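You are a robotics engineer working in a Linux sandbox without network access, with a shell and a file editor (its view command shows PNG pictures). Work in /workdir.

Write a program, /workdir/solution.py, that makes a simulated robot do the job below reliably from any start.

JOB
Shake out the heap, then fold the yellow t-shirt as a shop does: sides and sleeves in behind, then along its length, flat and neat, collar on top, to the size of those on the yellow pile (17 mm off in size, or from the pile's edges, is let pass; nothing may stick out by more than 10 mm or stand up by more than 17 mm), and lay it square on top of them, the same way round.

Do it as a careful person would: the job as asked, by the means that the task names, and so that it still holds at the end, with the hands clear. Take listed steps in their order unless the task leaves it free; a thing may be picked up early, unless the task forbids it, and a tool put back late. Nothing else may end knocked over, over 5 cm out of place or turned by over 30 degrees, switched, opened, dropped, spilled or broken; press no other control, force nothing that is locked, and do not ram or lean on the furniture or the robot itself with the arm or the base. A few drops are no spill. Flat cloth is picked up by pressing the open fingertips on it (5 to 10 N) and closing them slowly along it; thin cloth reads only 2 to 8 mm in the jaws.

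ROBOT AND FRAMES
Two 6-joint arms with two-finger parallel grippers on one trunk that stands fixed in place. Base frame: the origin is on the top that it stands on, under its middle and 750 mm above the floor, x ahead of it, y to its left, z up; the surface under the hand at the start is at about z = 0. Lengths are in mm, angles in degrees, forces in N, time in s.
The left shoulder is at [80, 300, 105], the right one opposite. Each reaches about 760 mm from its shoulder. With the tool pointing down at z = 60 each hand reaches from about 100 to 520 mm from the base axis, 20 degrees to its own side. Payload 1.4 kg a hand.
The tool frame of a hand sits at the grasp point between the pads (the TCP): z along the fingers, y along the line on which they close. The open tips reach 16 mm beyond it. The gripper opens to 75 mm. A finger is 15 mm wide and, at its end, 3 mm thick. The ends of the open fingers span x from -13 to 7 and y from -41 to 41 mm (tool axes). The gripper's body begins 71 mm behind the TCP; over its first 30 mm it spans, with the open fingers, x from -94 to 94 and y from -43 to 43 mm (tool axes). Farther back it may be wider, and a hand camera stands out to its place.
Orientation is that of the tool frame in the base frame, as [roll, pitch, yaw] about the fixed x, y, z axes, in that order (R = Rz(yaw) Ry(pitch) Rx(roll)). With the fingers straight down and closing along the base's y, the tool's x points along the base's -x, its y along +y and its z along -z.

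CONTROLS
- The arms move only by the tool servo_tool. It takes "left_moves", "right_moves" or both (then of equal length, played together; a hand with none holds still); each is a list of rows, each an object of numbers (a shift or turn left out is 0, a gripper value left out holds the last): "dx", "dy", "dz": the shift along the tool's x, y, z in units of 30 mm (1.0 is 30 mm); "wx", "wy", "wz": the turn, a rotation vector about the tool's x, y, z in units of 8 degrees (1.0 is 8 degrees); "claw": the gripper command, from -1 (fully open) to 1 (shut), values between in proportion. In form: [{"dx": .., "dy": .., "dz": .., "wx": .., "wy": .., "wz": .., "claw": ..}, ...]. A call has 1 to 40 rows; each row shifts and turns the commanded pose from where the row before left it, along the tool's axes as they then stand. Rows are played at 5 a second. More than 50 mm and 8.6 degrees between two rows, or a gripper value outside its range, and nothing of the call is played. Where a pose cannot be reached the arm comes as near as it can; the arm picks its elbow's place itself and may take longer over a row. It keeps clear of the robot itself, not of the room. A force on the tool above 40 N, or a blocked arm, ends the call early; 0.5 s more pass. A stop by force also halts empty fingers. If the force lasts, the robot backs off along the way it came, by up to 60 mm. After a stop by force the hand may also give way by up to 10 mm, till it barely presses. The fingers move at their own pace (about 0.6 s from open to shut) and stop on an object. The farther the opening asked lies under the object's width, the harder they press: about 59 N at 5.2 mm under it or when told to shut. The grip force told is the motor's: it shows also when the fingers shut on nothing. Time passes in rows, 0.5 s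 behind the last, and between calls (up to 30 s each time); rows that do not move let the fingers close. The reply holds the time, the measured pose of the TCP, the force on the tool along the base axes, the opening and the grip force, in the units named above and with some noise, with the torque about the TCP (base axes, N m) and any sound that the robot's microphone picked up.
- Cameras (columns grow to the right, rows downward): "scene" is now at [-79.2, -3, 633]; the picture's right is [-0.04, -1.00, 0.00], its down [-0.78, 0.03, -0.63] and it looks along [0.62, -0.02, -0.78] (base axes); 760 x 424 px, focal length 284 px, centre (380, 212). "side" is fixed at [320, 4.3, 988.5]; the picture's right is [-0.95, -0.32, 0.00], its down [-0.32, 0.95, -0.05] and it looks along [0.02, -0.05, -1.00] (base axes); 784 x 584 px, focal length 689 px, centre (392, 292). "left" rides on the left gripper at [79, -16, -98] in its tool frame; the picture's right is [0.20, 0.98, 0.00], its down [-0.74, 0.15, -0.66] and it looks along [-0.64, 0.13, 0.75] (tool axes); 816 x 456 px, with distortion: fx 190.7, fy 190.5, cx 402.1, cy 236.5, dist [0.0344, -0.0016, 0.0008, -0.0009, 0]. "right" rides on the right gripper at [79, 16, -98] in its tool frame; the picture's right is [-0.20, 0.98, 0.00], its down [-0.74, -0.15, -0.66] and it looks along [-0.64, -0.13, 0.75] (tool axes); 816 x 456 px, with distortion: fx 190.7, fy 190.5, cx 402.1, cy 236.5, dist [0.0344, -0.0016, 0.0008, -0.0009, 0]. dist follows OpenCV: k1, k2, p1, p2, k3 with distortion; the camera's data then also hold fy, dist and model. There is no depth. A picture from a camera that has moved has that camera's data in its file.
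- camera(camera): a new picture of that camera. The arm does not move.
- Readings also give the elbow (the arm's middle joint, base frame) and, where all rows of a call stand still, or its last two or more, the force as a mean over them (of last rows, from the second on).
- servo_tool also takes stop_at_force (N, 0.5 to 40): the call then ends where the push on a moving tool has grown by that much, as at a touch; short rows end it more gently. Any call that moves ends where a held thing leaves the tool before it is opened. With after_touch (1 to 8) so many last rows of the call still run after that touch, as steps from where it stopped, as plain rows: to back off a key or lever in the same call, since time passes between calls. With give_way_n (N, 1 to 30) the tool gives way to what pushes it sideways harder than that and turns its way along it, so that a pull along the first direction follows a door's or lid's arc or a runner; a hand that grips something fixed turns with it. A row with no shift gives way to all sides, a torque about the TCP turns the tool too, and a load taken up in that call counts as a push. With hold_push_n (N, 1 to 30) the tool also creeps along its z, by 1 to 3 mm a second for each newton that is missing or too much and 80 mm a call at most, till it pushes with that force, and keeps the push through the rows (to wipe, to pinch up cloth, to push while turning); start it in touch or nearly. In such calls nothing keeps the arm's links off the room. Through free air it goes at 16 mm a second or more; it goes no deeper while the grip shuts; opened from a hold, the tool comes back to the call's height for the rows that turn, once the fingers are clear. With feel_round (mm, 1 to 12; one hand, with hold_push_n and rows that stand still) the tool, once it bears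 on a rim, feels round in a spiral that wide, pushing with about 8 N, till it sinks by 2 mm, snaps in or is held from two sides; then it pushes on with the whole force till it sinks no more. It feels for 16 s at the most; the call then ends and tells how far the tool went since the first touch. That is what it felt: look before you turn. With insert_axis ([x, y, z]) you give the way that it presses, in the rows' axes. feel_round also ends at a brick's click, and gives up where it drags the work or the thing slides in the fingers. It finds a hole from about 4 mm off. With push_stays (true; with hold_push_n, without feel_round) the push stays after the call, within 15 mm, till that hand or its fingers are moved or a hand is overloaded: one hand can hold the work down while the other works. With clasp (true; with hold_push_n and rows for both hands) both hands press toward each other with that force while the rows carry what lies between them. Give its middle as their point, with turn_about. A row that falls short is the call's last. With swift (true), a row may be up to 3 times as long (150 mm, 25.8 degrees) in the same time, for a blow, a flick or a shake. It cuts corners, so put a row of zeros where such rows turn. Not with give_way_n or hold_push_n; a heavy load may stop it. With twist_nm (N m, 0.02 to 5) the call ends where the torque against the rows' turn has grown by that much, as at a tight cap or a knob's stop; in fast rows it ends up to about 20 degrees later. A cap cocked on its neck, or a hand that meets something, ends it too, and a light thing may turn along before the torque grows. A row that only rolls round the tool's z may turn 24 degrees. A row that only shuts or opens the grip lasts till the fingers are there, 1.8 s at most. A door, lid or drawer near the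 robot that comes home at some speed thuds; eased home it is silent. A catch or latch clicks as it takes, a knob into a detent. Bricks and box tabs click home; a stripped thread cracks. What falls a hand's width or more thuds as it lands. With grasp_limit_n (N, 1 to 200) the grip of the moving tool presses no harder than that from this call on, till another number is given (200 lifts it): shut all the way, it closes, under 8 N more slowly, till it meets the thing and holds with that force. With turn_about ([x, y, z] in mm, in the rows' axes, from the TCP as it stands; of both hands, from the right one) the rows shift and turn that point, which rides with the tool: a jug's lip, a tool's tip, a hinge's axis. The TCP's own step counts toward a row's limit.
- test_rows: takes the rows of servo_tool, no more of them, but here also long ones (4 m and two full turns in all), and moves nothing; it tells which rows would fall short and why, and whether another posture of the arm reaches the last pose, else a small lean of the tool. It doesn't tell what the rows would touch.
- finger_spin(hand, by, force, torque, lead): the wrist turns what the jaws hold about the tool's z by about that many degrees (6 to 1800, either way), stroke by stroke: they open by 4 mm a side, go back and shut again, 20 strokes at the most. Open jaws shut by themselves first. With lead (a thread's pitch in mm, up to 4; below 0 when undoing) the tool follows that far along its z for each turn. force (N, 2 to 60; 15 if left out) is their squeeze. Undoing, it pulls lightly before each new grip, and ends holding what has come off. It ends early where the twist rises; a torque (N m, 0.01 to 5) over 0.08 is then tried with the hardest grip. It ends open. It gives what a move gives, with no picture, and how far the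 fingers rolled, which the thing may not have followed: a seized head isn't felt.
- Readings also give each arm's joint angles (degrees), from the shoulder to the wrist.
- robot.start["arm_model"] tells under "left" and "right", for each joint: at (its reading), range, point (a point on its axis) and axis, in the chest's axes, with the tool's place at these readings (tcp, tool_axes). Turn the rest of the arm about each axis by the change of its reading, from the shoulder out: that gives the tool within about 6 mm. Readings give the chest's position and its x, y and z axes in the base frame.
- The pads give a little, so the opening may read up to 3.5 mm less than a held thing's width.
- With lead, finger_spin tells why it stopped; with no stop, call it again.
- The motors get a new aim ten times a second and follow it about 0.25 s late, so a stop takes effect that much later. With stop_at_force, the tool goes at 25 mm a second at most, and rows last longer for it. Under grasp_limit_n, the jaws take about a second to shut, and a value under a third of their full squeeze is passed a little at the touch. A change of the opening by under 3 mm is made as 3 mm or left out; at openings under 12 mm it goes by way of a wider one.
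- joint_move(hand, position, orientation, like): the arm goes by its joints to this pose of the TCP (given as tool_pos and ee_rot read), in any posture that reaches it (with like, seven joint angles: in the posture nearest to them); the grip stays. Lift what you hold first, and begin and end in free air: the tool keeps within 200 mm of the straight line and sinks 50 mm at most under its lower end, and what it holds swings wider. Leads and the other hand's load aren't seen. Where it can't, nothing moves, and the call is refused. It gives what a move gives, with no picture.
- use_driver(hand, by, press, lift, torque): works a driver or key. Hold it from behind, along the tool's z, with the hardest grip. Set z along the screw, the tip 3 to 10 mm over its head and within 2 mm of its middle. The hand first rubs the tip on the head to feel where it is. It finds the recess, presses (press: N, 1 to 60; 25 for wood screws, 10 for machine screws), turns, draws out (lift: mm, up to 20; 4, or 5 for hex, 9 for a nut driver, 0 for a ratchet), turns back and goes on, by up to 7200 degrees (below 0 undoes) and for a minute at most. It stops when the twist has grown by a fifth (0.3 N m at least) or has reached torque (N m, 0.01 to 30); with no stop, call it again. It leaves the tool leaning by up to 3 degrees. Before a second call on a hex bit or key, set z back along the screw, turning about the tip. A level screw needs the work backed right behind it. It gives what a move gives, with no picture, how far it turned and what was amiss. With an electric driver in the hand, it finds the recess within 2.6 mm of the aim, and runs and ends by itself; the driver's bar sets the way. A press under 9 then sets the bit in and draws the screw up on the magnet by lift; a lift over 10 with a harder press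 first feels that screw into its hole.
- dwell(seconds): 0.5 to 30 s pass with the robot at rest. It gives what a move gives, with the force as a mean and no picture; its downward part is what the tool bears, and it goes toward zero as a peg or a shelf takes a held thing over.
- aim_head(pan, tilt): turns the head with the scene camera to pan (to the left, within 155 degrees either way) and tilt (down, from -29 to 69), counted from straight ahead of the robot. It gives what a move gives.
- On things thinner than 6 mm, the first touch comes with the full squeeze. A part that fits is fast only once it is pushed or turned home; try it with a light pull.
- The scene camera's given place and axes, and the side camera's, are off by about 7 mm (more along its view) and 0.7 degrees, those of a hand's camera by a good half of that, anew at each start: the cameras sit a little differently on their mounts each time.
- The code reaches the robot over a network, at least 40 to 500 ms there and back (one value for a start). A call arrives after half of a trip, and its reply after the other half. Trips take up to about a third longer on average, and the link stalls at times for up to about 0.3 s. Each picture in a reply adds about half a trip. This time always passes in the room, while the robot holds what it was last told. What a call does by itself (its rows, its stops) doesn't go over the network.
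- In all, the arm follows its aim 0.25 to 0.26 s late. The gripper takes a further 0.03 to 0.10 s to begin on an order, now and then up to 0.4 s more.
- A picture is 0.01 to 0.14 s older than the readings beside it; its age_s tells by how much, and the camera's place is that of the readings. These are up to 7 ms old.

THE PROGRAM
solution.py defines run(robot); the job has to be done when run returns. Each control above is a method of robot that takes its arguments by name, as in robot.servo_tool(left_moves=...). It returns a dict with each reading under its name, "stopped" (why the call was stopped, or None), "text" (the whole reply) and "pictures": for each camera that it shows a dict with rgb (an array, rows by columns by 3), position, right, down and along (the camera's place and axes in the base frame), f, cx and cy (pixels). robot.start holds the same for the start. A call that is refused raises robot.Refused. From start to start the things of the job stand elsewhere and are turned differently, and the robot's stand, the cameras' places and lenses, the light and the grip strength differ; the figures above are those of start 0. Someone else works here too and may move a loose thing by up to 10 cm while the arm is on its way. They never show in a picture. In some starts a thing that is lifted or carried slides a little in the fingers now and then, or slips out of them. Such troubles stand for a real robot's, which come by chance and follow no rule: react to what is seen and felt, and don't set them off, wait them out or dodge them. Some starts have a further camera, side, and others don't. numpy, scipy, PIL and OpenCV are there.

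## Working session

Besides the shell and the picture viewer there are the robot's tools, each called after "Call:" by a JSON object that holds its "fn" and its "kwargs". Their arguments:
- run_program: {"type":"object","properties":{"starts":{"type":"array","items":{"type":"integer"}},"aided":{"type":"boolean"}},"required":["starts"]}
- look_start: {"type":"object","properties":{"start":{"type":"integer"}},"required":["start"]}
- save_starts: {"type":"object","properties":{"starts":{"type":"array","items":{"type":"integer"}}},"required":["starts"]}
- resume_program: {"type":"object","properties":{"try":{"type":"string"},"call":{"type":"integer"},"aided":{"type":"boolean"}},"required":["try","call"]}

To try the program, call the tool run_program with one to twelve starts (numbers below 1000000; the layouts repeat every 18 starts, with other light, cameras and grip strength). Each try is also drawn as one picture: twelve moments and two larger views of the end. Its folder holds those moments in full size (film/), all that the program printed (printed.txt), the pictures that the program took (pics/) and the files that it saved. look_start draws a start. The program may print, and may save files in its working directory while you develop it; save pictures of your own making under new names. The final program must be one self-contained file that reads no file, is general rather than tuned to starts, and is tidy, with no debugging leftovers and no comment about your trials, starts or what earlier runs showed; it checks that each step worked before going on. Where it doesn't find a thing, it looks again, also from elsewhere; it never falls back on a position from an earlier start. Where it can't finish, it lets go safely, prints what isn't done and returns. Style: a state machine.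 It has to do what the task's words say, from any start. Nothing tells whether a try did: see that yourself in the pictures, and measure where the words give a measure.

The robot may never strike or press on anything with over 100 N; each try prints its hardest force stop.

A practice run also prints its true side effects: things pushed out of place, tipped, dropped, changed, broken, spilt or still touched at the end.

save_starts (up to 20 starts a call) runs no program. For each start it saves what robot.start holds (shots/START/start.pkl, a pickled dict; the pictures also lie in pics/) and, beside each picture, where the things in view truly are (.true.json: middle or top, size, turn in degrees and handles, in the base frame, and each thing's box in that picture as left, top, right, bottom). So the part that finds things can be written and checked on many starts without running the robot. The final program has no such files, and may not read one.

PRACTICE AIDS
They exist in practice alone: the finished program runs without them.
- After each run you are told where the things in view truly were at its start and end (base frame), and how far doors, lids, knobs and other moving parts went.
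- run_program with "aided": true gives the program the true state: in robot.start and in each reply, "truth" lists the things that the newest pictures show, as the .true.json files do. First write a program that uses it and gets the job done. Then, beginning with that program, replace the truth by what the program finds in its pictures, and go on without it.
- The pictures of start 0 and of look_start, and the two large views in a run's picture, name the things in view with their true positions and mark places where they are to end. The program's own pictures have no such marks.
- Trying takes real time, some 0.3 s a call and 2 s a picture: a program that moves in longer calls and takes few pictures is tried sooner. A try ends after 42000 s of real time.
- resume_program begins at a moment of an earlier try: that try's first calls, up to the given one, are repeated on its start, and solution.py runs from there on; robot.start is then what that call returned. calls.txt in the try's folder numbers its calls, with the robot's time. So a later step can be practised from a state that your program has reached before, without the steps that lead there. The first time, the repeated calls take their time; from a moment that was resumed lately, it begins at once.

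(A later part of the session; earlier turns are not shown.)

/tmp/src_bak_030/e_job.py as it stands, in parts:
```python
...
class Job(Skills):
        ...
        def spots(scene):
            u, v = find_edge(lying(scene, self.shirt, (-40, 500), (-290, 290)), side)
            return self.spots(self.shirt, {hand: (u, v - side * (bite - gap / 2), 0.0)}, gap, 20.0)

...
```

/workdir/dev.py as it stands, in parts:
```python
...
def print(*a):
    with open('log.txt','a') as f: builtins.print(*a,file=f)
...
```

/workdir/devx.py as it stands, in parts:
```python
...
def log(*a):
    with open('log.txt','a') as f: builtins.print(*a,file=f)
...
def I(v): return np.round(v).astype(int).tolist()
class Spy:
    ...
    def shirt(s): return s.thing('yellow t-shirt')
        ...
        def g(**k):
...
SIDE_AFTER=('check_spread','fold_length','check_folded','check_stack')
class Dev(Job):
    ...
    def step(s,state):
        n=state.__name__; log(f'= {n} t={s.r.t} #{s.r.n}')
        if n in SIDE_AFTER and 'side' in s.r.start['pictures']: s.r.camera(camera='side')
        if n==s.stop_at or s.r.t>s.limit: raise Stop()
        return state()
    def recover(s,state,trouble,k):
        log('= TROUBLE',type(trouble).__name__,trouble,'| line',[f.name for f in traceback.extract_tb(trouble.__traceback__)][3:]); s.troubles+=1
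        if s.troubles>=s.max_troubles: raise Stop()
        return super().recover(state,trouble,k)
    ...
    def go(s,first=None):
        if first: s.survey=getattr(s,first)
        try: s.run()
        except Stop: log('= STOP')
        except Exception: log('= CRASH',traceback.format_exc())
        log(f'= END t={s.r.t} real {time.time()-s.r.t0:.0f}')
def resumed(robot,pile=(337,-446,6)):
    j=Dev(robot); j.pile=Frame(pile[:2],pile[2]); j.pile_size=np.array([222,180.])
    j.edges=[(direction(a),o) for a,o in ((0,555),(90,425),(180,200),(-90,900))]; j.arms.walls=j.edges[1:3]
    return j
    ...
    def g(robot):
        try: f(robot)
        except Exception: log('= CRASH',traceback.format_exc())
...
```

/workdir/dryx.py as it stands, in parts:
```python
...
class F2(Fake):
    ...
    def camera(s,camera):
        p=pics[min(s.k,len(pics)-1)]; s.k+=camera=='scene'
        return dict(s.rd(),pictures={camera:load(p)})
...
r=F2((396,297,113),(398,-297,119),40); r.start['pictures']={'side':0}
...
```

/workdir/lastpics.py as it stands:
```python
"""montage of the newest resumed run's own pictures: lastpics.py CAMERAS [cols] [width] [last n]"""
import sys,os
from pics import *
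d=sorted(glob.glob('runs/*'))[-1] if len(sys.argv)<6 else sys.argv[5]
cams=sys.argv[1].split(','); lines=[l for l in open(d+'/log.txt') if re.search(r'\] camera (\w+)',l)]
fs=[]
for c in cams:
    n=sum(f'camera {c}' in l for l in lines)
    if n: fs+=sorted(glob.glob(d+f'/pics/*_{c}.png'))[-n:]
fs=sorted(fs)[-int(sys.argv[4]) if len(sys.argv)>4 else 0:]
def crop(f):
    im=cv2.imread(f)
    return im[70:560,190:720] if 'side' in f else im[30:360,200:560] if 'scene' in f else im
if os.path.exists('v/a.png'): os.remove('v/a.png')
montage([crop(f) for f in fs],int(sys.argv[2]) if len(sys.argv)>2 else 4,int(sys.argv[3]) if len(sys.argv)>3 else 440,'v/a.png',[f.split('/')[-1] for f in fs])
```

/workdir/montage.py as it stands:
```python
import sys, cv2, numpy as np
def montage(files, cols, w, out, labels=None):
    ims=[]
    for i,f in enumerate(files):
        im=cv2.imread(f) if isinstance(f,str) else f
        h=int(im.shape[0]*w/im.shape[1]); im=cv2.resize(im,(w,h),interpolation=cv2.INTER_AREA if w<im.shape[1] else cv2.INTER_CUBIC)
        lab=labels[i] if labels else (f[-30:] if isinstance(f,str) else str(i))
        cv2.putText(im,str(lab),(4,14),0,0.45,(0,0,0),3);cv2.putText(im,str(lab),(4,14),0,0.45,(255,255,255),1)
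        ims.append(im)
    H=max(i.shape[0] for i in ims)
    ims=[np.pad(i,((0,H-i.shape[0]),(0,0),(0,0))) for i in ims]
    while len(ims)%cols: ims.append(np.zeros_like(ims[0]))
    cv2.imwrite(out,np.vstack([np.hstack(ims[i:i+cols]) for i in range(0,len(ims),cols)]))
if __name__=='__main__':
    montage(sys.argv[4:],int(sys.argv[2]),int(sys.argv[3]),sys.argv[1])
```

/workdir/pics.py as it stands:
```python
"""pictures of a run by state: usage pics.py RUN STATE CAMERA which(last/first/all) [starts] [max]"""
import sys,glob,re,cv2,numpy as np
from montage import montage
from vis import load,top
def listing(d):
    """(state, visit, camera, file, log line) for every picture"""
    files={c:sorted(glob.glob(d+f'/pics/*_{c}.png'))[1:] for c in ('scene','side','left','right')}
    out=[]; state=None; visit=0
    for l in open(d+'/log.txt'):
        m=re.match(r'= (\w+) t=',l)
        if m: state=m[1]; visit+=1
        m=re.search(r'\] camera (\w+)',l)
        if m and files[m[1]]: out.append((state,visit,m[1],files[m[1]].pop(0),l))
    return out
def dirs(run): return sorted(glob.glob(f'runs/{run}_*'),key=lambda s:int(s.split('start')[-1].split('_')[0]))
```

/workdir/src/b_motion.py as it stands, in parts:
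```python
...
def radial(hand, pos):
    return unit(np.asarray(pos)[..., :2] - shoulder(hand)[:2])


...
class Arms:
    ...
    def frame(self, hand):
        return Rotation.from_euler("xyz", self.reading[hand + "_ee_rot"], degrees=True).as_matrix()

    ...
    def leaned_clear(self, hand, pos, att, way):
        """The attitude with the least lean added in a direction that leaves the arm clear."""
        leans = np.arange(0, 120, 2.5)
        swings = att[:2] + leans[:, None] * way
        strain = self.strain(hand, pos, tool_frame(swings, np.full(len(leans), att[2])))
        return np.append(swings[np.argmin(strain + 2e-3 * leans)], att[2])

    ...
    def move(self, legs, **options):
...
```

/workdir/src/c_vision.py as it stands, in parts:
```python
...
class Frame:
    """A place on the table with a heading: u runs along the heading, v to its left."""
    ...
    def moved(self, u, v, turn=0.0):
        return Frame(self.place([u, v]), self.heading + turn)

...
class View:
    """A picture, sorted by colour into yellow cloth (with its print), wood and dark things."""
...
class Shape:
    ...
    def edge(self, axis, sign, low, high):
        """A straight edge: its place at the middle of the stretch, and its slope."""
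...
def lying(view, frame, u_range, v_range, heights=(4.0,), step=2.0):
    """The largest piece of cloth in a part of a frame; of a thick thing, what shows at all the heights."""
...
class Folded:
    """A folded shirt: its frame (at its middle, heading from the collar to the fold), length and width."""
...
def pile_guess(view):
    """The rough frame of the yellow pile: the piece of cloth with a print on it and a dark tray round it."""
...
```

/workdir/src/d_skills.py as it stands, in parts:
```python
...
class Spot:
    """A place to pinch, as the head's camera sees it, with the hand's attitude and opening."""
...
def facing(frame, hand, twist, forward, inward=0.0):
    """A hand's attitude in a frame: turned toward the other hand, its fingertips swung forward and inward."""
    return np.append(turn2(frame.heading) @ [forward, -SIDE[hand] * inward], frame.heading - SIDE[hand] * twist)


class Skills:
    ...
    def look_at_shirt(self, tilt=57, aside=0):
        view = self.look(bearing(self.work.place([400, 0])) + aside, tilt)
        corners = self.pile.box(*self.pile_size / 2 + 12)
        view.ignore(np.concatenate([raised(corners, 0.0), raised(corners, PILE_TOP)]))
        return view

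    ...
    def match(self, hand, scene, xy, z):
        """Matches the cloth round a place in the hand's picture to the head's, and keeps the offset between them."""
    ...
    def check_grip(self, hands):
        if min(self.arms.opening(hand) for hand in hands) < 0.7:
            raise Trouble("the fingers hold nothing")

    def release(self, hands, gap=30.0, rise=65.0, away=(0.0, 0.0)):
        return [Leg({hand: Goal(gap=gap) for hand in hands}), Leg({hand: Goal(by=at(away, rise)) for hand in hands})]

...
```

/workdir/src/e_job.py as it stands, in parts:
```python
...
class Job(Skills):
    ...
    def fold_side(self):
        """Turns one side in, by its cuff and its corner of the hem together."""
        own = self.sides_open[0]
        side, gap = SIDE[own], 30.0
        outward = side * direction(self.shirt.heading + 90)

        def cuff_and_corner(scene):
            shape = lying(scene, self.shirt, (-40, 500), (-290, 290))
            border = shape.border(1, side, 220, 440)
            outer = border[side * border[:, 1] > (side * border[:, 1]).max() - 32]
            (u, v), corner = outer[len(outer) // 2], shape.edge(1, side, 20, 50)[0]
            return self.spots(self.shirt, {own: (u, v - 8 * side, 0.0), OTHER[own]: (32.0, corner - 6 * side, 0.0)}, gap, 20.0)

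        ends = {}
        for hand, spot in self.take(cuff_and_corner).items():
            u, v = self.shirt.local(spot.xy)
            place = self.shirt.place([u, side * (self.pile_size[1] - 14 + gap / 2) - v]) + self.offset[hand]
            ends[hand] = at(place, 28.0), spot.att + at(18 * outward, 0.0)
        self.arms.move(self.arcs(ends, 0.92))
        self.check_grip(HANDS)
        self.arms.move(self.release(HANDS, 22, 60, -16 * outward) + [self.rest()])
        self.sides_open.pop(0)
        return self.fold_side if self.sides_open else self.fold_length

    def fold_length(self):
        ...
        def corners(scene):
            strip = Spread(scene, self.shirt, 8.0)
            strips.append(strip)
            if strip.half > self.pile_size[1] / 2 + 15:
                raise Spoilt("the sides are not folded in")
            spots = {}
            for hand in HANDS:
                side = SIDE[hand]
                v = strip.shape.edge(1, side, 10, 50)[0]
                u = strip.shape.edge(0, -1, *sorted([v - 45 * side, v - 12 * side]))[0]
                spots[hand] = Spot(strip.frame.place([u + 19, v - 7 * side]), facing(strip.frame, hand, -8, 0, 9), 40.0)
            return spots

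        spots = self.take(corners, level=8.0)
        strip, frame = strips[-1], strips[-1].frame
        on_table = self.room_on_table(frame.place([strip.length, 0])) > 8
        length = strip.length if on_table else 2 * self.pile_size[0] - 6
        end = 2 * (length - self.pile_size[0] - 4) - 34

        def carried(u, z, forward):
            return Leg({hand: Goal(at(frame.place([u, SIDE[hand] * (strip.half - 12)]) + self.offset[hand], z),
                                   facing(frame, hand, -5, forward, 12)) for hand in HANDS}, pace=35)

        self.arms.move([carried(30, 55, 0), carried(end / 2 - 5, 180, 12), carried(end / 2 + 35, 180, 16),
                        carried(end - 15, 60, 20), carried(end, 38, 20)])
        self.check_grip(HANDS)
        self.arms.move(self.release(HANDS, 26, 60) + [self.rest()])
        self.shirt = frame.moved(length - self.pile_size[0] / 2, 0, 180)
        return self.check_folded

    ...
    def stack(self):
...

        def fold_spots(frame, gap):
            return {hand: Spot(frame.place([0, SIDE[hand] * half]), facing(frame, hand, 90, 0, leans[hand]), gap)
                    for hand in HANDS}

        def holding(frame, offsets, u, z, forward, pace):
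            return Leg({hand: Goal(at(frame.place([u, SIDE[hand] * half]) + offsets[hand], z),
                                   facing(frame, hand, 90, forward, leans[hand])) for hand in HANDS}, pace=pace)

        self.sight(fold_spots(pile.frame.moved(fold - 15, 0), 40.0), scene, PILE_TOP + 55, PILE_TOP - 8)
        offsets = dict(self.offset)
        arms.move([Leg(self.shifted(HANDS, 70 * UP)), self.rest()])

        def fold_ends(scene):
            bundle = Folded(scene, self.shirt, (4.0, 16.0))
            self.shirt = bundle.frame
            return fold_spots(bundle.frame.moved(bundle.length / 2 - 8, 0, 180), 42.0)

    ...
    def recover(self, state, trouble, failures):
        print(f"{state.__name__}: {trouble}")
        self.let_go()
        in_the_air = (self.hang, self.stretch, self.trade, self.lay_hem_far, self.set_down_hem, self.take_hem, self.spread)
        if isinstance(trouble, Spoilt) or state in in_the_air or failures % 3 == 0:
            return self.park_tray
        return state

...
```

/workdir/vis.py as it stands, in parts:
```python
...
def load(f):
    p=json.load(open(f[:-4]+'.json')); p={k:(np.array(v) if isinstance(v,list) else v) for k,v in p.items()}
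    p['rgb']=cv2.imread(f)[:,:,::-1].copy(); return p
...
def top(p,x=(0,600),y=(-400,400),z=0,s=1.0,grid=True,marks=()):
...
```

View /workdir/v/a.png

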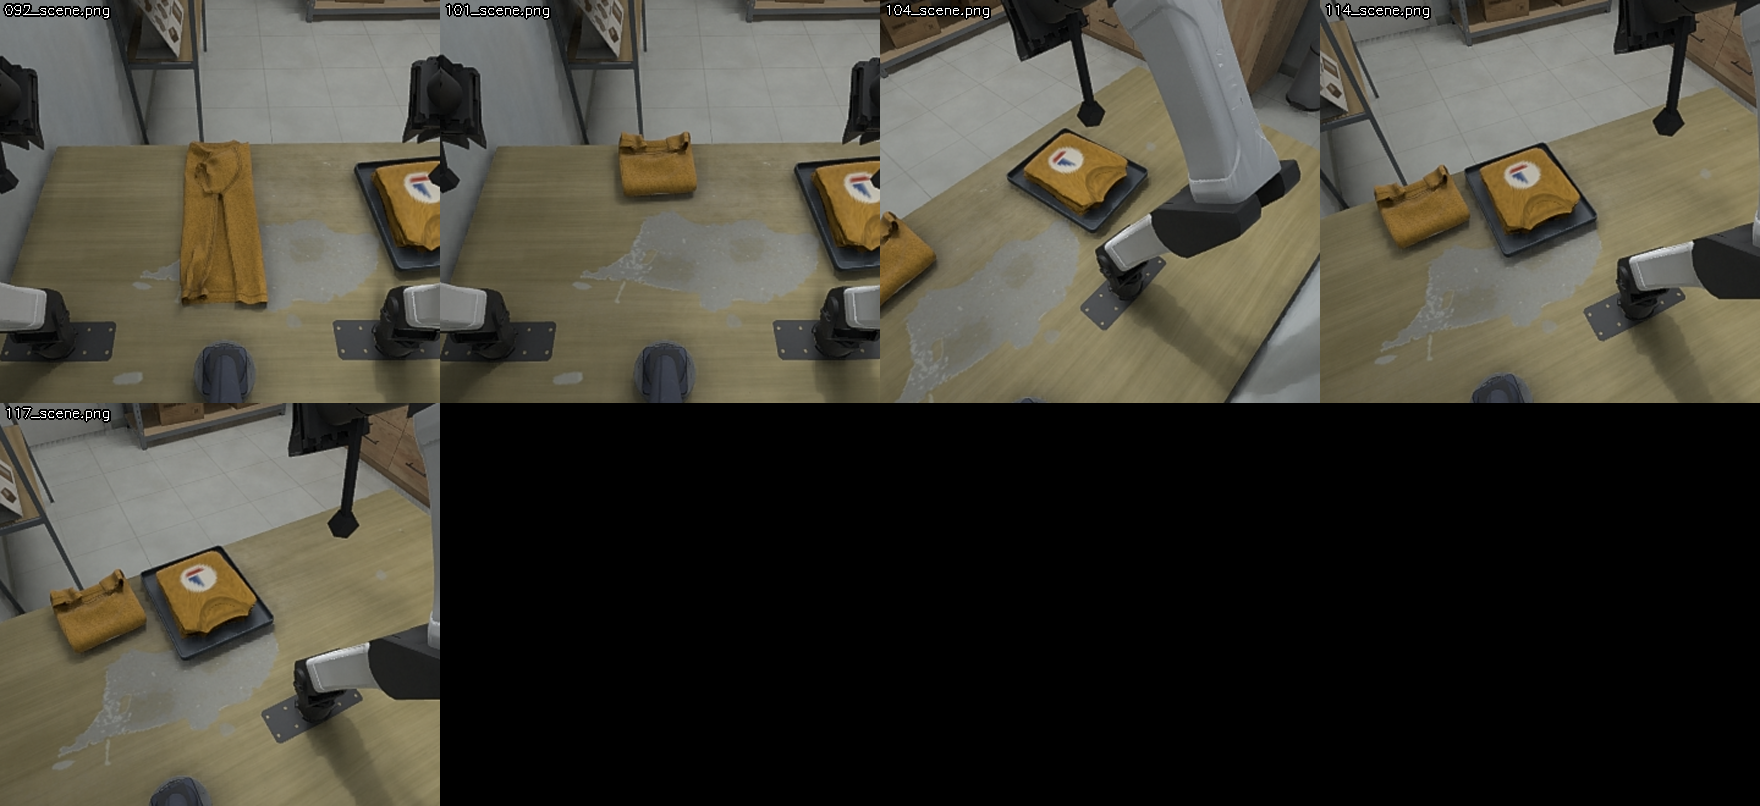

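```bash
cd /workdir && rm -f v/a.png && python3 - <<'E'
from vis import *
from montage import montage
ims=[top(load('runs/031_start26/pics/088_side.png'),(90,600),(-150,170),10,0.6),top(load('runs/031_start26/pics/089_scene.png'),(90,600),(-150,170),10,0.6),top(load('runs/032_start26/pics/101_scene.png'),(90,600),(-150,170),10,0.6)]
montage(ims,3,533,'v/a.png')
E
```

```text
(no output)
```

View /workdir/v/a.png

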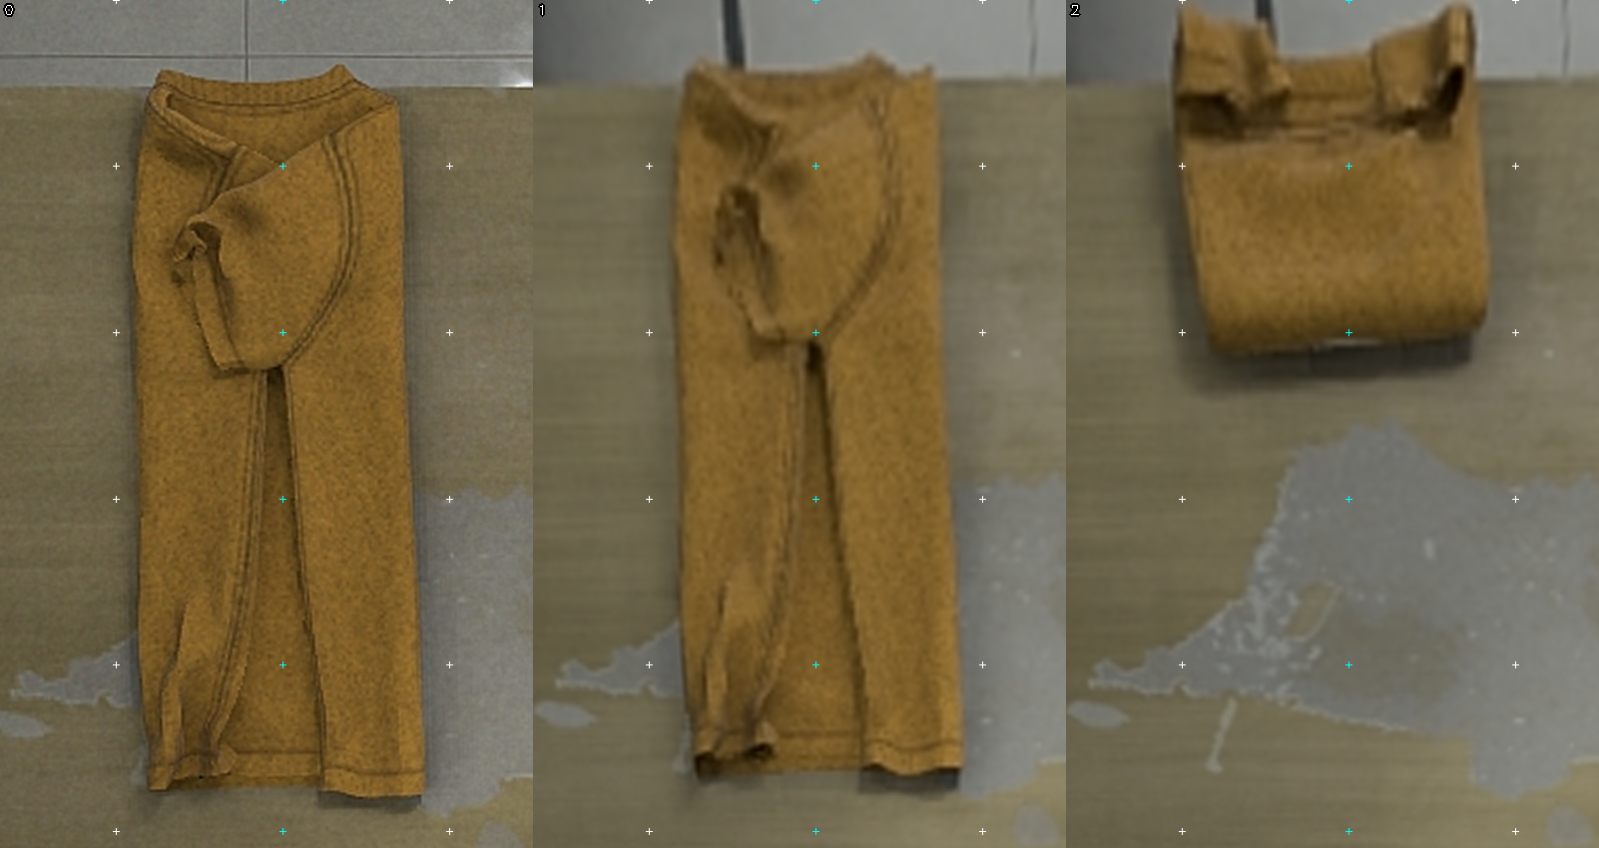

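```bash
cd /workdir && python3 - <<'E'
p='src/e_job.py'; s=open(p).read()
s=s.replace('''            place = self.shirt.place([u, side * (self.pile_size[1] - 14 + gap / 2) - v]) + self.offset[hand]
''','''            width = self.pile_size[1] + (8 if hand == own else -8)
            place = self.shirt.place([u, side * (width + gap / 2) - v]) + self.offset[hand]
''')
s=s.replace('''        end = 2 * (length - self.pile_size[0] - 4) - 34
''','''        fold = length - self.pile_size[0] - 4
''')
a=s.index('        self.arms.move([carried(30, 55, 0)'); b=s.index('        self.check_grip(HANDS)\n        self.arms.move(self.release(HANDS, 26, 60)')
s=s[:a]+'''        end = 2 * fold - 140
        self.arms.move([carried(30, 55, 0), carried(fold - 45, 145, 10), carried(fold + 5, 140, 14), carried(end, 45, 16)])
        for share in (0.8, 1.0):
            reached = lying(self.look_at_shirt(), frame, (80, 330), (-70, 70), (14.0,)).edge(0, -1, -50, 50)[0]
            log('    fold', fold, reached, end)
            end += np.clip(2 * share * (fold - reached), -10, 70)
            self.arms.move([carried(end, 40, 18)])
'''+s[b:]
s=s.replace('''            return {hand: Spot(frame.place([0, SIDE[hand] * half]), facing(frame, hand, 90, 0, leans[hand]), gap)
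                    for hand in HANDS}
''','''            spots = {}
            for hand in HANDS:
                xy = frame.place([0, SIDE[hand] * half])
                att = facing(frame, hand, 90, 0, leans[hand])
                spots[hand] = Spot(xy, arms.leaned_clear(hand, at(xy + self.offset[hand], z), att, radial(hand, xy)), 42.0)
            return spots
''').replace('def fold_spots(frame, gap):','def fold_spots(frame, z):').replace('pile.frame.moved(fold - 15, 0), 40.0)','pile.frame.moved(fold - 15, 0), PILE_TOP + 55)').replace('0, 180), 42.0)','0, 180), TIP)')
open(p,'w').write(s)
p='devx.py'; s=open(p).read()
s=s.replace("if n in SIDE_AFTER and 'side' in s.r.start['pictures']: s.r.camera(camera='side')","if n in SIDE_AFTER: s.side()")
s=s.replace("    def recover(s,state","    def side(s):\n        try: s.r.camera(camera='side')\n        except s.r.Refused: pass\n    def recover(s,state")
open(p,'w').write(s)
E
cat > solution.py <<'E'
exec(open('/workdir/devx.py').read())
@guarded
def run(robot):
    j=resumed(robot); j.max_troubles=1; j.stop_at='return_tray'
    j.offset={'left':np.array([-12.,6]),'right':np.array([-8.,4])}
    j.hem=Frame((115,0)); j.hem_way=-1; j.go('check_spread')
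E
python3 dryx.py '031_start26/pics/070_scene.png,031_start26/pics/070_scene.png,031_start26/pics/079_scene.png,031_start26/pics/089_scene.png,032_start26/pics/101_scene.png,032_start26/pics/101_scene.png,032_start26/pics/101_scene.png,032_start26/pics/114_scene.png,032_start26/pics/117_scene.png,032_start26/pics/101_scene.png' 0 -v | grep -v '>>' | tail -32
```

```text
 #21 [1s t=29.6] camera scene 
    fold 212.0 253.92307692307693 274.0
 #22 [1s t=30.3]    | l1 [385,78,40] e[0,0,0] a[18,-11,7] F[0,0,0] g4/0 | r1 [394,-62,40] e[0,0,0] a[18,13,-3] F[0,0,0] g4/0
 #23 [1s t=32.8]    | l10 [330,320,230] e[0,0,0] a[30,2,4] F[0,0,0] g26.0/0 | r10 [330,-320,230] e[0,0,0] a[30,-2,-4] F[0,0,0] g26.0/0
= check_folded t=32.8 #23
 #24 [1s t=32.8] camera side 
 #25 [1s t=32.8] camera scene 
= fetch_tray t=32.8 #25
 #26 [1s t=34.1]    | l4 [270,320,400] e[0,0,0] a[57,5,5] F[0,0,0] g26.0/0 | r4 [270,-320,400] e[0,0,0] a[57,-5,-5] F[0,0,0] g26.0/0
 #27 [1s t=34.1] aim_head  
 #28 [1s t=34.1] camera scene 
= stack t=34.1 #28
 #29 [1s t=34.8]    | l1 [270,320,400] e[0,0,0] a[57,5,5] F[0,0,0] g26.0/0 | r1 [270,-320,400] e[0,0,0] a[57,-5,-5] F[0,0,0] g26.0/0
 #30 [1s t=34.8] aim_head  
 #31 [1s t=34.8] camera scene 
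 #32 [1s t=38.1]    | l14 [472,-147,101] e[0,0,0] a[13,-43,-85] F[0,0,0] g42.0/0 | r14 [488,-300,101] e[0,0,0] a[3,23,95] F[0,0,0] g42.0/0
 #33 [1s t=41.4]    | l14 [330,320,230] e[0,0,0] a[30,2,4] F[0,0,0] g42.0/0 | r14 [330,-320,230] e[0,0,0] a[30,-2,-4] F[0,0,0] g42.0/0
 #34 [1s t=41.4] aim_head  
 #35 [1s t=41.4] camera scene 
 #36 [1s t=44.7]    | l14 [386,83,62] e[0,0,0] a[3,-32,-84] F[0,0,0] g42.0/0 | r14 [405,-70,62] e[0,0,0] a[-2,23,96] F[0,0,0] g42.0/0
 #37 [1s t=46.4]    | l6 [386,83,1] e[0,0,0] a[3,-32,-84] F[0,0,0] g4/0 | r6 [405,-70,1] e[0,0,0] a[-2,23,96] F[0,0,0] g4/0
 #38 [1s t=51.1]    | l21 [272,-163,320] e[0,0,0] a[54,-35,-85] F[0,0,0] g4/0 | r21 [288,-316,320] e[0,0,0] a[51,26,95] F[0,0,0] g4/0
 #39 [1s t=54.6]    | l15 [461,-148,81] e[0,0,0] a[11,-41,-85] F[0,0,0] g4/0 | r15 [477,-301,81] e[0,0,0] a[-2,23,95] F[0,0,0] g4/0
 #40 [1s t=58.3]    | l16 [270,320,400] e[0,0,0] a[57,5,5] F[0,0,0] g30.0/0 | r16 [270,-320,400] e[0,0,0] a[57,-5,-5] F[0,0,0] g30.0/0
= check_stack t=58.3 #40
 #41 [1s t=58.3] camera side 
 #42 [1s t=58.3] aim_head  
 #43 [1s t=58.3] camera scene 
= return_tray t=58.3 #43
= STOP
= END t=58.3 real 1
```

Call:
{"fn": "resume_program", "kwargs": {"try": "030_start26", "call": 51, "aided": true}}

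```text
start 26: the program ran to its end; ended at 219 s after 62 calls; force stops 0; side effects: rs tray was pushed out of place; picture: runs/033_start26/film.png
truly, at the start (base frame, mm): yellow t-shirt middle [366.0, -66.0, 33.0], its own corners (two of the hem, then the upper outer ends) [[378.0, -44.0, 1.0], [378.0, -96.0, 2.0], [414.0, -143.0, 1.0], [309.0, -27.0, 1.0]], the middle of its top edge [373.0, -91.0, 69.0], 18% lying open; folded yellow t-shirt middle [338.0, -446.0, 35.0], turned 96.0 degrees; folded yellow t-shirt middle [334.0, -445.0, 14.0], turned 95.0 degrees; stock tray middle [337.0, -443.0, 11.0], turned 96.0 degrees
truly, at the end (base frame, mm): yellow t-shirt middle [411.0, -232.0, 60.0], its own corners (two of the hem, then the upper outer ends) [[371.0, -296.0, 47.0], [368.0, -160.0, 49.0], [363.0, -260.0, 57.0], [361.0, -213.0, 47.0]], the middle of its top edge [280.0, -242.0, 22.0], 31% lying open; folded yellow t-shirt middle [403.0, -225.0, 35.0], turned 91.0 degrees; folded yellow t-shirt middle [401.0, -220.0, 14.0], turned 90.0 degrees; stock tray middle [402.0, -222.0, 11.0], turned 90.0 degrees
```

```bash
cd /workdir && cut -c1-230 runs/033_start26/log.txt | grep -v 'aim_head'; python3 lastpics.py side 4 480
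```

```text
= check_spread t=0 #0
 #1 [1s t=] camera side  [[142,-149,9],[130,159,2],[451,239,8],[475,-221,10]] n[565,25,1] open 0.98 top 24.0
 #3 [2s t=] camera scene  [[142,-149,9],[130,159,2],[451,239,8],[475,-221,10]] n[565,25,1] open 0.98 top 24.0
= fold_side t=95.0 #3
 #4 [2s t=] camera scene  [[142,-149,9],[130,159,2],[451,239,8],[475,-221,10]] n[565,25,1] open 0.98 top 24.0
 #5 [5s t=99.0]    | l14 [429,232,51] e[0,0,3] a[5,0,2] F[1,0,1] g29.4/0 | r14 [160,148,49] e[0,-2,1] a[0,0,0] F[1,4,1] g30.4/0
 #6 [6s t=] camera left 
    match left [440, 226] offset [-4, 8]
 #7 [6s t=] camera right 
    match right [169, 146] offset [-10, 6]
 #8 [62s t=106.6]    | l5 [436,228,18] e[1,-5,17] a[5,0,2] F[-1,0,7] g2.2/56 | r5 [158,148,25] e[-1,-4,24] a[0,0,0] F[0,-1,9] g3.2/7
 #9 [91s t=109.9]    | l13 [442,5,32] e[-1,-2,4] a[16,9,2] F[-4,4,-2] g2.2/56 | r13 [163,49,28] e[0,-1,0] a[1,23,0] F[0,-1,3] g2.2/56
 #10 [136s t=118.1]    | l13 [330,319,232] e[0,-1,2] a[30,2,4] F[2,-1,0] g22.1/0 | r13 [331,-321,229] e[1,-1,-1] a[30,-2,-4] F[-2,1,-4] g22.4/0
= fold_side t=118.1 #10
 #11 [137s t=] camera scene  [[132,-139,9],[145,59,26],[453,-6,17],[467,-218,10]] n[560,28,2] open 0.74 top 29.0
 #12 [139s t=121.7]    | l13 [174,-132,53] e[1,0,5] a[0,0,4] F[2,-3,1] g28.2/0 | r13 [448,-212,49] e[-1,0,1] a[0,0,2] F[-6,-1,-1] g28.2/0
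 #13 [140s t=] camera right 
    match right [459, -218] offset [-11, 1]
 #14 [140s t=] camera left 
    match left [178, -139] offset [-18, -4]
 #15 [166s t=125.3]    | l6 [160,-143,24] e[0,1,23] a[0,0,4] F[0,3,7] g2.2/56 | r6 [450,-212,17] e[2,5,16] a[0,0,2] F[2,1,8] g2.2/56
 #16 [201s t=128.8]    | l14 [156,-49,30] e[-1,-1,2] a[1,-18,4] F[0,-1,2] g2.2/56 | r14 [439,37,27] e[0,-1,-1] a[27,5,2] F[1,0,2] g2.2/56
 #17 [276s t=137.0]    | l13 [327,320,230] e[-3,0,0] a[30,2,4] F[-2,-1,-4] g22.1/0 | r13 [334,-321,227] e[4,-1,-3] a[30,-2,-4] F[0,1,0] g22.4/0
= fold_length t=137.0 #17
 #18 [277s t=] camera side  [[127,-36,16],[144,54,26],[450,-8,12],[459,48,30]] n[556,22,2] open 0.54 top 31.0
 #19 [278s t=] camera scene  [[127,-36,16],[144,54,26],[450,-8,12],[459,48,30]] n[556,22,2] open 0.54 top 31.0
 #20 [282s t=140.3]    | l9 [131,70,52] e[1,-2,4] a[0,-9,11] F[1,-1,0] g41.0/0 | r9 [143,-87,50] e[1,1,2] a[0,9,-5] F[1,0,1] g40.3/0
 #21 [283s t=] camera left 
    match left [148, 77] offset [-16, 3]
 #22 [283s t=] camera right 
    match right [153, -89] offset [-11, 1]
 #23 [367s t=152.0]    | l5 [133,59,24] e[1,-21,23] a[0,-9,11] F[-2,4,14] g4.2/18 | r5 [144,-80,21] e[2,8,20] a[0,9,-5] F[1,-4,18] g2.2/56
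 #24 [390s t=155.2]    | l13 [396,88,46] e[0,-4,1] a[17,-11,8] F[-4,1,0] g4.2/18 | r13 [410,-67,44] e[0,1,0] a[15,13,-2] F[2,1,1] g2.2/56
 #25 [392s t=] camera scene  [[383,-38,37],[399,76,29],[450,-9,11],[456,51,28]] n[556,22,2] open 0.3 top 54.0
    fold 212.0 193.0 284.0
 #26 [401s t=156.2]    | l1 [423,89,42] e[-2,-4,2] a[19,-11,8] F[-4,2,0] g4.2/18 | r1 [438,-64,40] e[-2,2,0] a[17,13,-2] F[-6,-3,0] g2.2/56
 #27 [402s t=] camera scene  [[411,-37,35],[427,77,25],[472,-7,10],[479,52,27]] n[573,23,-6] open 0.29 top 51.0
    fold 212.0 215.0 314.4
 #28 [410s t=157.2]    | l1 [420,89,41] e[0,-4,1] a[19,-11,8] F[2,-1,0] g4.2/18 | r1 [436,-64,39] e[2,2,-1] a[17,13,-2] F[2,2,1] g2.2/56
 #29 [424s t=160.1]    | l10 [332,319,229] e[2,-1,-1] a[30,2,4] F[2,0,2] g26.2/0 | r10 [330,-318,231] e[0,2,1] a[30,-2,-4] F[2,1,3] g26.2/0
= check_folded t=160.1 #29
 #30 [424s t=] camera side  [[414,-22,45],[421,71,38],[472,-7,10],[479,53,26]] n[573,23,-6] open 0.3 top 51.0
 #31 [425s t=] camera scene  [[414,-22,45],[421,71,38],[472,-7,10],[479,53,26]] n[573,23,-6] open 0.3 top 51.0
= fetch_tray t=160.1 #31
 #32 [426s t=162.1]    | l4 [272,319,399] e[2,-1,-1] a[57,5,5] F[0,0,-5] g26.2/0 | r4 [273,-318,400] e[3,2,0] a[57,-5,-5] F[1,1,3] g26.2/0
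 #34 [427s t=] camera scene  [[414,-22,45],[421,71,38],[472,-7,10],[479,53,26]] n[573,23,-6] open 0.3 top 51.0
 #35 [429s t=167.1]    | r12 [339,-571,67] e[2,2,1] a[13,18,7] F[-2,2,-2] g23.0/0
 #36 [429s t=] camera right 
 #37 [430s t=168.7]    | r4 [339,-566,27] e[2,-1,2] a[11,17,7] F[1,-1,2] g23.0/0
 #38 [431s t=169.8]    | r2 [337,-559,22] e[2,0,-2] a[11,17,7] F[4,-4,0] g7.7/39
 #39 [435s t=173.3]    | r14 [391,-335,21] e[8,-10,-5] a[0,16,0] F[-1,0,-2] g6.1/24
 #40 [436s t=174.9]    | r5 [384,-344,146] e[1,2,-4] a[8,16,0] F[-2,1,-2] g16.3/0
= fetch_tray t=174.9 #40
 #41 [437s t=176.9]    | l7 [272,319,399] e[2,-1,-1] a[57,5,5] F[0,0,-1] g26.2/0 | r7 [273,-324,398] e[3,-4,-2] a[57,-5,-5] F[0,0,-5] g16.3/0
 #43 [438s t=] camera scene  [[414,-22,45],[421,71,38],[472,-7,10],[479,53,26]] n[573,23,-6] open 0.3 top 51.0
= stack t=178.3 #43
 #44 [439s t=179.3]    | l1 [272,319,399] e[2,-1,-1] a[57,5,5] F[0,-1,0] g26.2/0 | r1 [273,-324,399] e[3,-4,-1] a[57,-5,-5] F[0,0,-1] g16.3/0
 #46 [440s t=] camera scene  [[414,-22,45],[421,71,38],[472,-7,10],[479,53,26]] n[573,23,-6] open 0.3 top 51.0
 #47 [442s t=184.1]    | l14 [471,-152,102] e[1,-3,1] a[13,-43,-85] F[7,-6,2] g41.0/0 | r14 [490,-302,103] e[3,0,2] a[3,23,95] F[0,0,2] g42.2/0
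 #48 [442s t=] camera left 
    match left [486, -152] offset [-6, 26]
 #49 [443s t=] camera right 
    match right [498, -303] offset [0, -6]
 #50 [445s t=187.9]    | l14 [332,320,230] e[2,0,0] a[30,2,4] F[3,0,2] g41.0/0 | r14 [332,-319,230] e[2,1,0] a[30,-2,-4] F[2,0,2] g42.2/0
 #52 [446s t=] camera scene  [[414,-22,45],[421,71,38],[472,-7,10],[479,53,26]] n[573,23,-6] open 0.3 top 51.0
 #53 [448s t=192.8]    | l13 [351,110,64] e[-1,-1,2] a[1,-32,-88] F[0,0,1] g41.0/0 | r13 [364,-72,63] e[1,0,1] a[-1,23,92] F[5,3,0] g42.2/0
 #54 [448s t=] camera left 
    match left [359, 86] offset [-9, 9]
 #55 [449s t=] camera right 
    match right [363, -66] offset [-4, 4]
 #56 [529s t=200.3]    | l7 [368,83,26] e[19,-12,24] a[1,-32,-88] F[-1,2,10] g7.0/22 | r7 [375,-50,24] e[16,12,23] a[-1,23,92] F[0,0,7] g7.0/20
 #57 [581s t=205.3]    | l21 [276,-153,319] e[-4,-11,-1] a[52,-30,-85] F[0,4,-6] g6.4/19 | r21 [295,-317,316] e[-3,9,-4] a[46,27,95] F[0,5,-3] g6.4/18
 #58 [616s t=208.7]    | l14 [469,-137,91] e[0,-10,10] a[9,-39,-85] F[0,-2,1] g6.4/18 | r14 [486,-302,84] e[-1,8,3] a[1,23,95] F[-7,2,0] g6.4/17
 #59 [667s t=217.3]    | l16 [273,320,402] e[3,0,2] a[57,5,5] F[0,0,-1] g30.4/0 | r16 [272,-320,399] e[2,0,-1] a[57,-5,-5] F[0,0,-3] g30.4/0
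= check_stack t=217.3 #59
 #60 [667s t=] camera side  [[371,-296,47],[368,-160,49],[363,-260,57],[361,-213,47]] n[280,-242,22] open 0.31 top 85.0
 #62 [669s t=] camera scene  [[371,-296,47],[368,-160,49],[363,-260,57],[361,-213,47]] n[280,-242,22] open 0.31 top 85.0
= return_tray t=218.9 #62
= STOP
= END t=218.9 real 669
```

View /workdir/runs/033_start26/film.png

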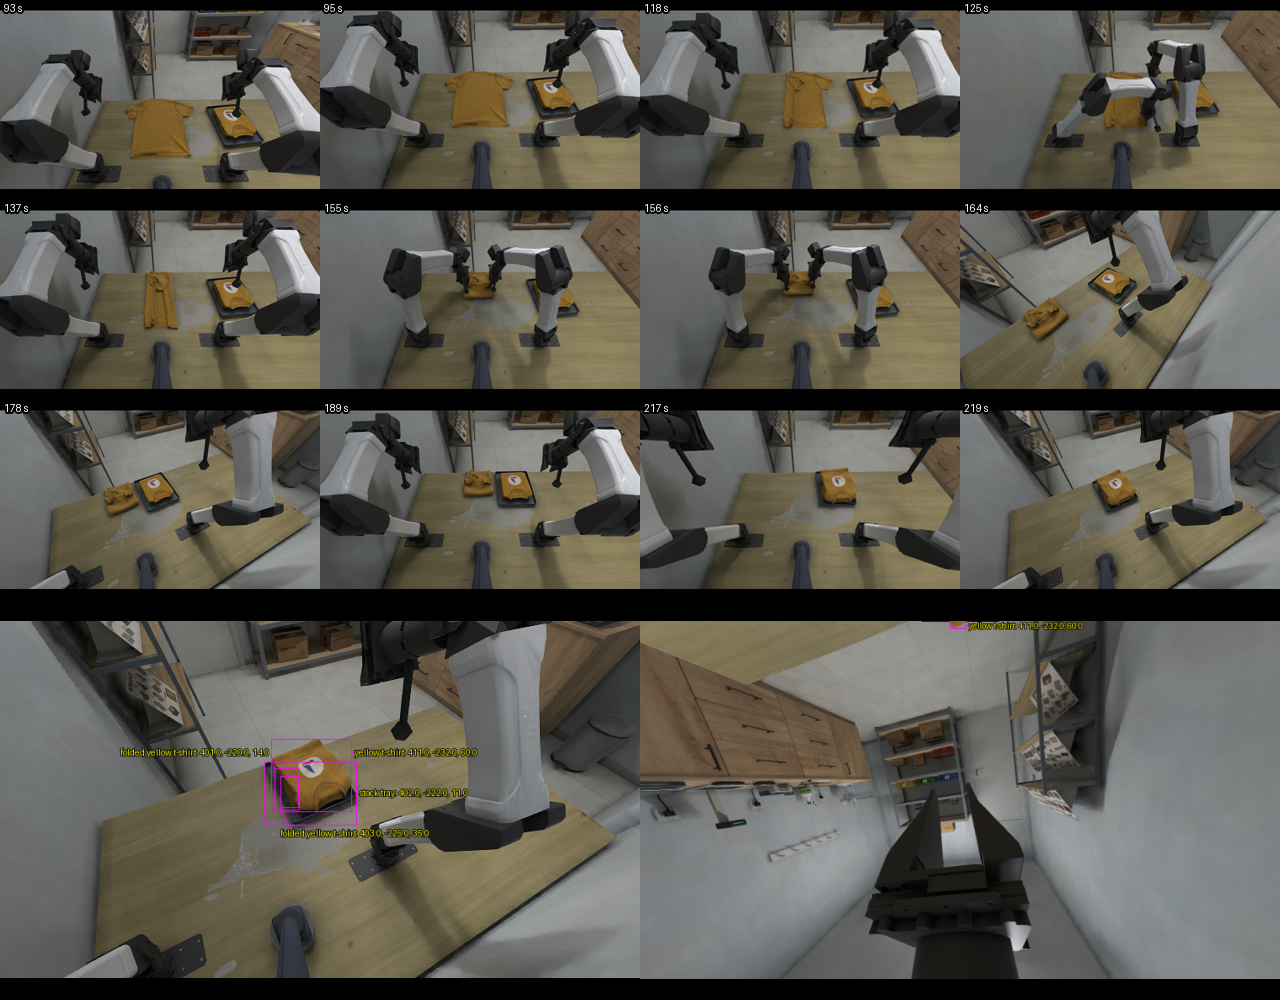

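```bash
cd /workdir && cat > tops.py <<'E'
"""top views: tops.py RUNDIR-GLOB  pic:xc:yc:z ...  (pic = 'side-1' newest side picture etc.)"""
import sys,os,re
from vis import *
from montage import montage
d=sorted(glob.glob('runs/'+sys.argv[1]))[-1]; ims=[]; labs=[]
for a in sys.argv[2:]:
    n,xc,yc,z,*r=a.split(':'); xc,yc,z=int(xc),int(yc),int(z); h=int(r[0]) if r else 170
    c,k=re.match(r'([a-z]+)(-?\d+)',n).groups(); f=sorted(glob.glob(d+f'/pics/*_{c}.png'))[int(k)]
    ims.append(top(load(f),(xc-h,xc+h),(yc-h,yc+h),z,h/240)); labs.append(f.split('/')[-1]+f' c{xc},{yc}')
if os.path.exists('v/a.png'): os.remove('v/a.png')
montage(ims,min(4,len(ims)),480,'v/a.png',labs)
E
python3 tops.py '033*' side-3:340:0:10:240 side-2:450:0:20 side-1:400:-220:60 scene-1:400:-220:60
```

```text
(no output)
```

View /workdir/v/a.png

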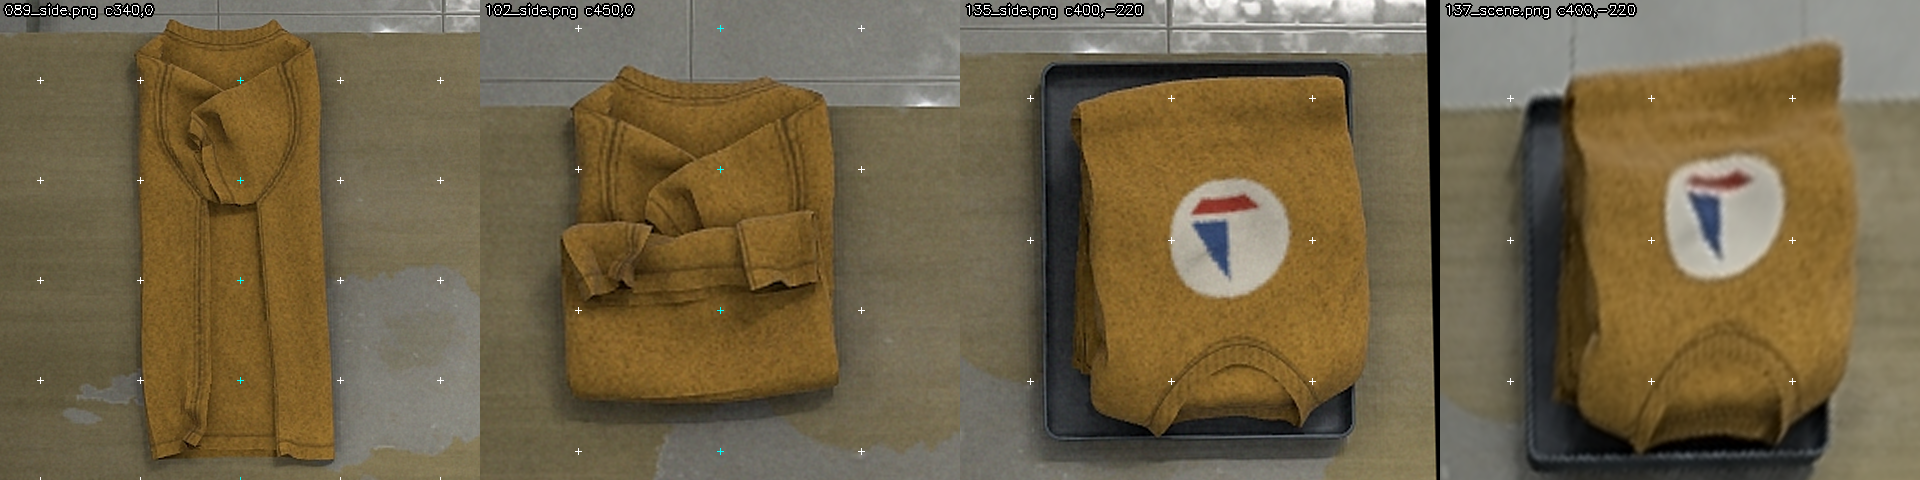

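```bash
cd /workdir && cat > /tmp/t6.py <<'E'
import sys; sys.path.insert(0,'/workdir')
exec(open('/workdir/devx.py').read())
from vis import load,top
from montage import montage
ims=[]
for f in (sorted(glob.glob('runs/033*/pics/*_scene.png'))[-3],'runs/032_start26/pics/117_scene.png','runs/032_start26/pics/104_scene.png'):
    p=load(f); v=View(p); g=pile_guess(v); F=Folded(v,g,(PILE_TOP-6,RIM_TOP))
    print(f,I(g.origin),round(g.heading,1),I(F.frame.origin),round(F.frame.heading,1),F.length,F.width,'print',I(F.shape.marks.mean(0)))
    x,y=I(F.frame.origin)
    ims.append(top(p,(x-170,x+170),(y-170,y+170),40,0.7,marks=list(F.frame.box(F.length/2,F.width/2))))
ims.append(top(load(sorted(glob.glob('runs/033*/pics/*_side.png'))[-2]),(337-170,337+170),(-446-170,-446+170),40,0.7))
os.remove('v/a.png'); montage(ims,4,480,'v/a.png')
E
python3 /tmp/t6.py
```

```text
runs/033_start26/pics/119_scene.png [404, -234] -0.0 [402, -235] 4.6 211.77906976744185 175.70666666666665 print [41, -4]
runs/032_start26/pics/117_scene.png [404, -236] 0.0 [399, -236] 4.5 212.25 175.88522727272726 print [41, -4]
runs/032_start26/pics/104_scene.png [338, -449] 6.0 [334, -454] 8.1 210.81976744186045 182.6284090909091 print [39, -3]
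```

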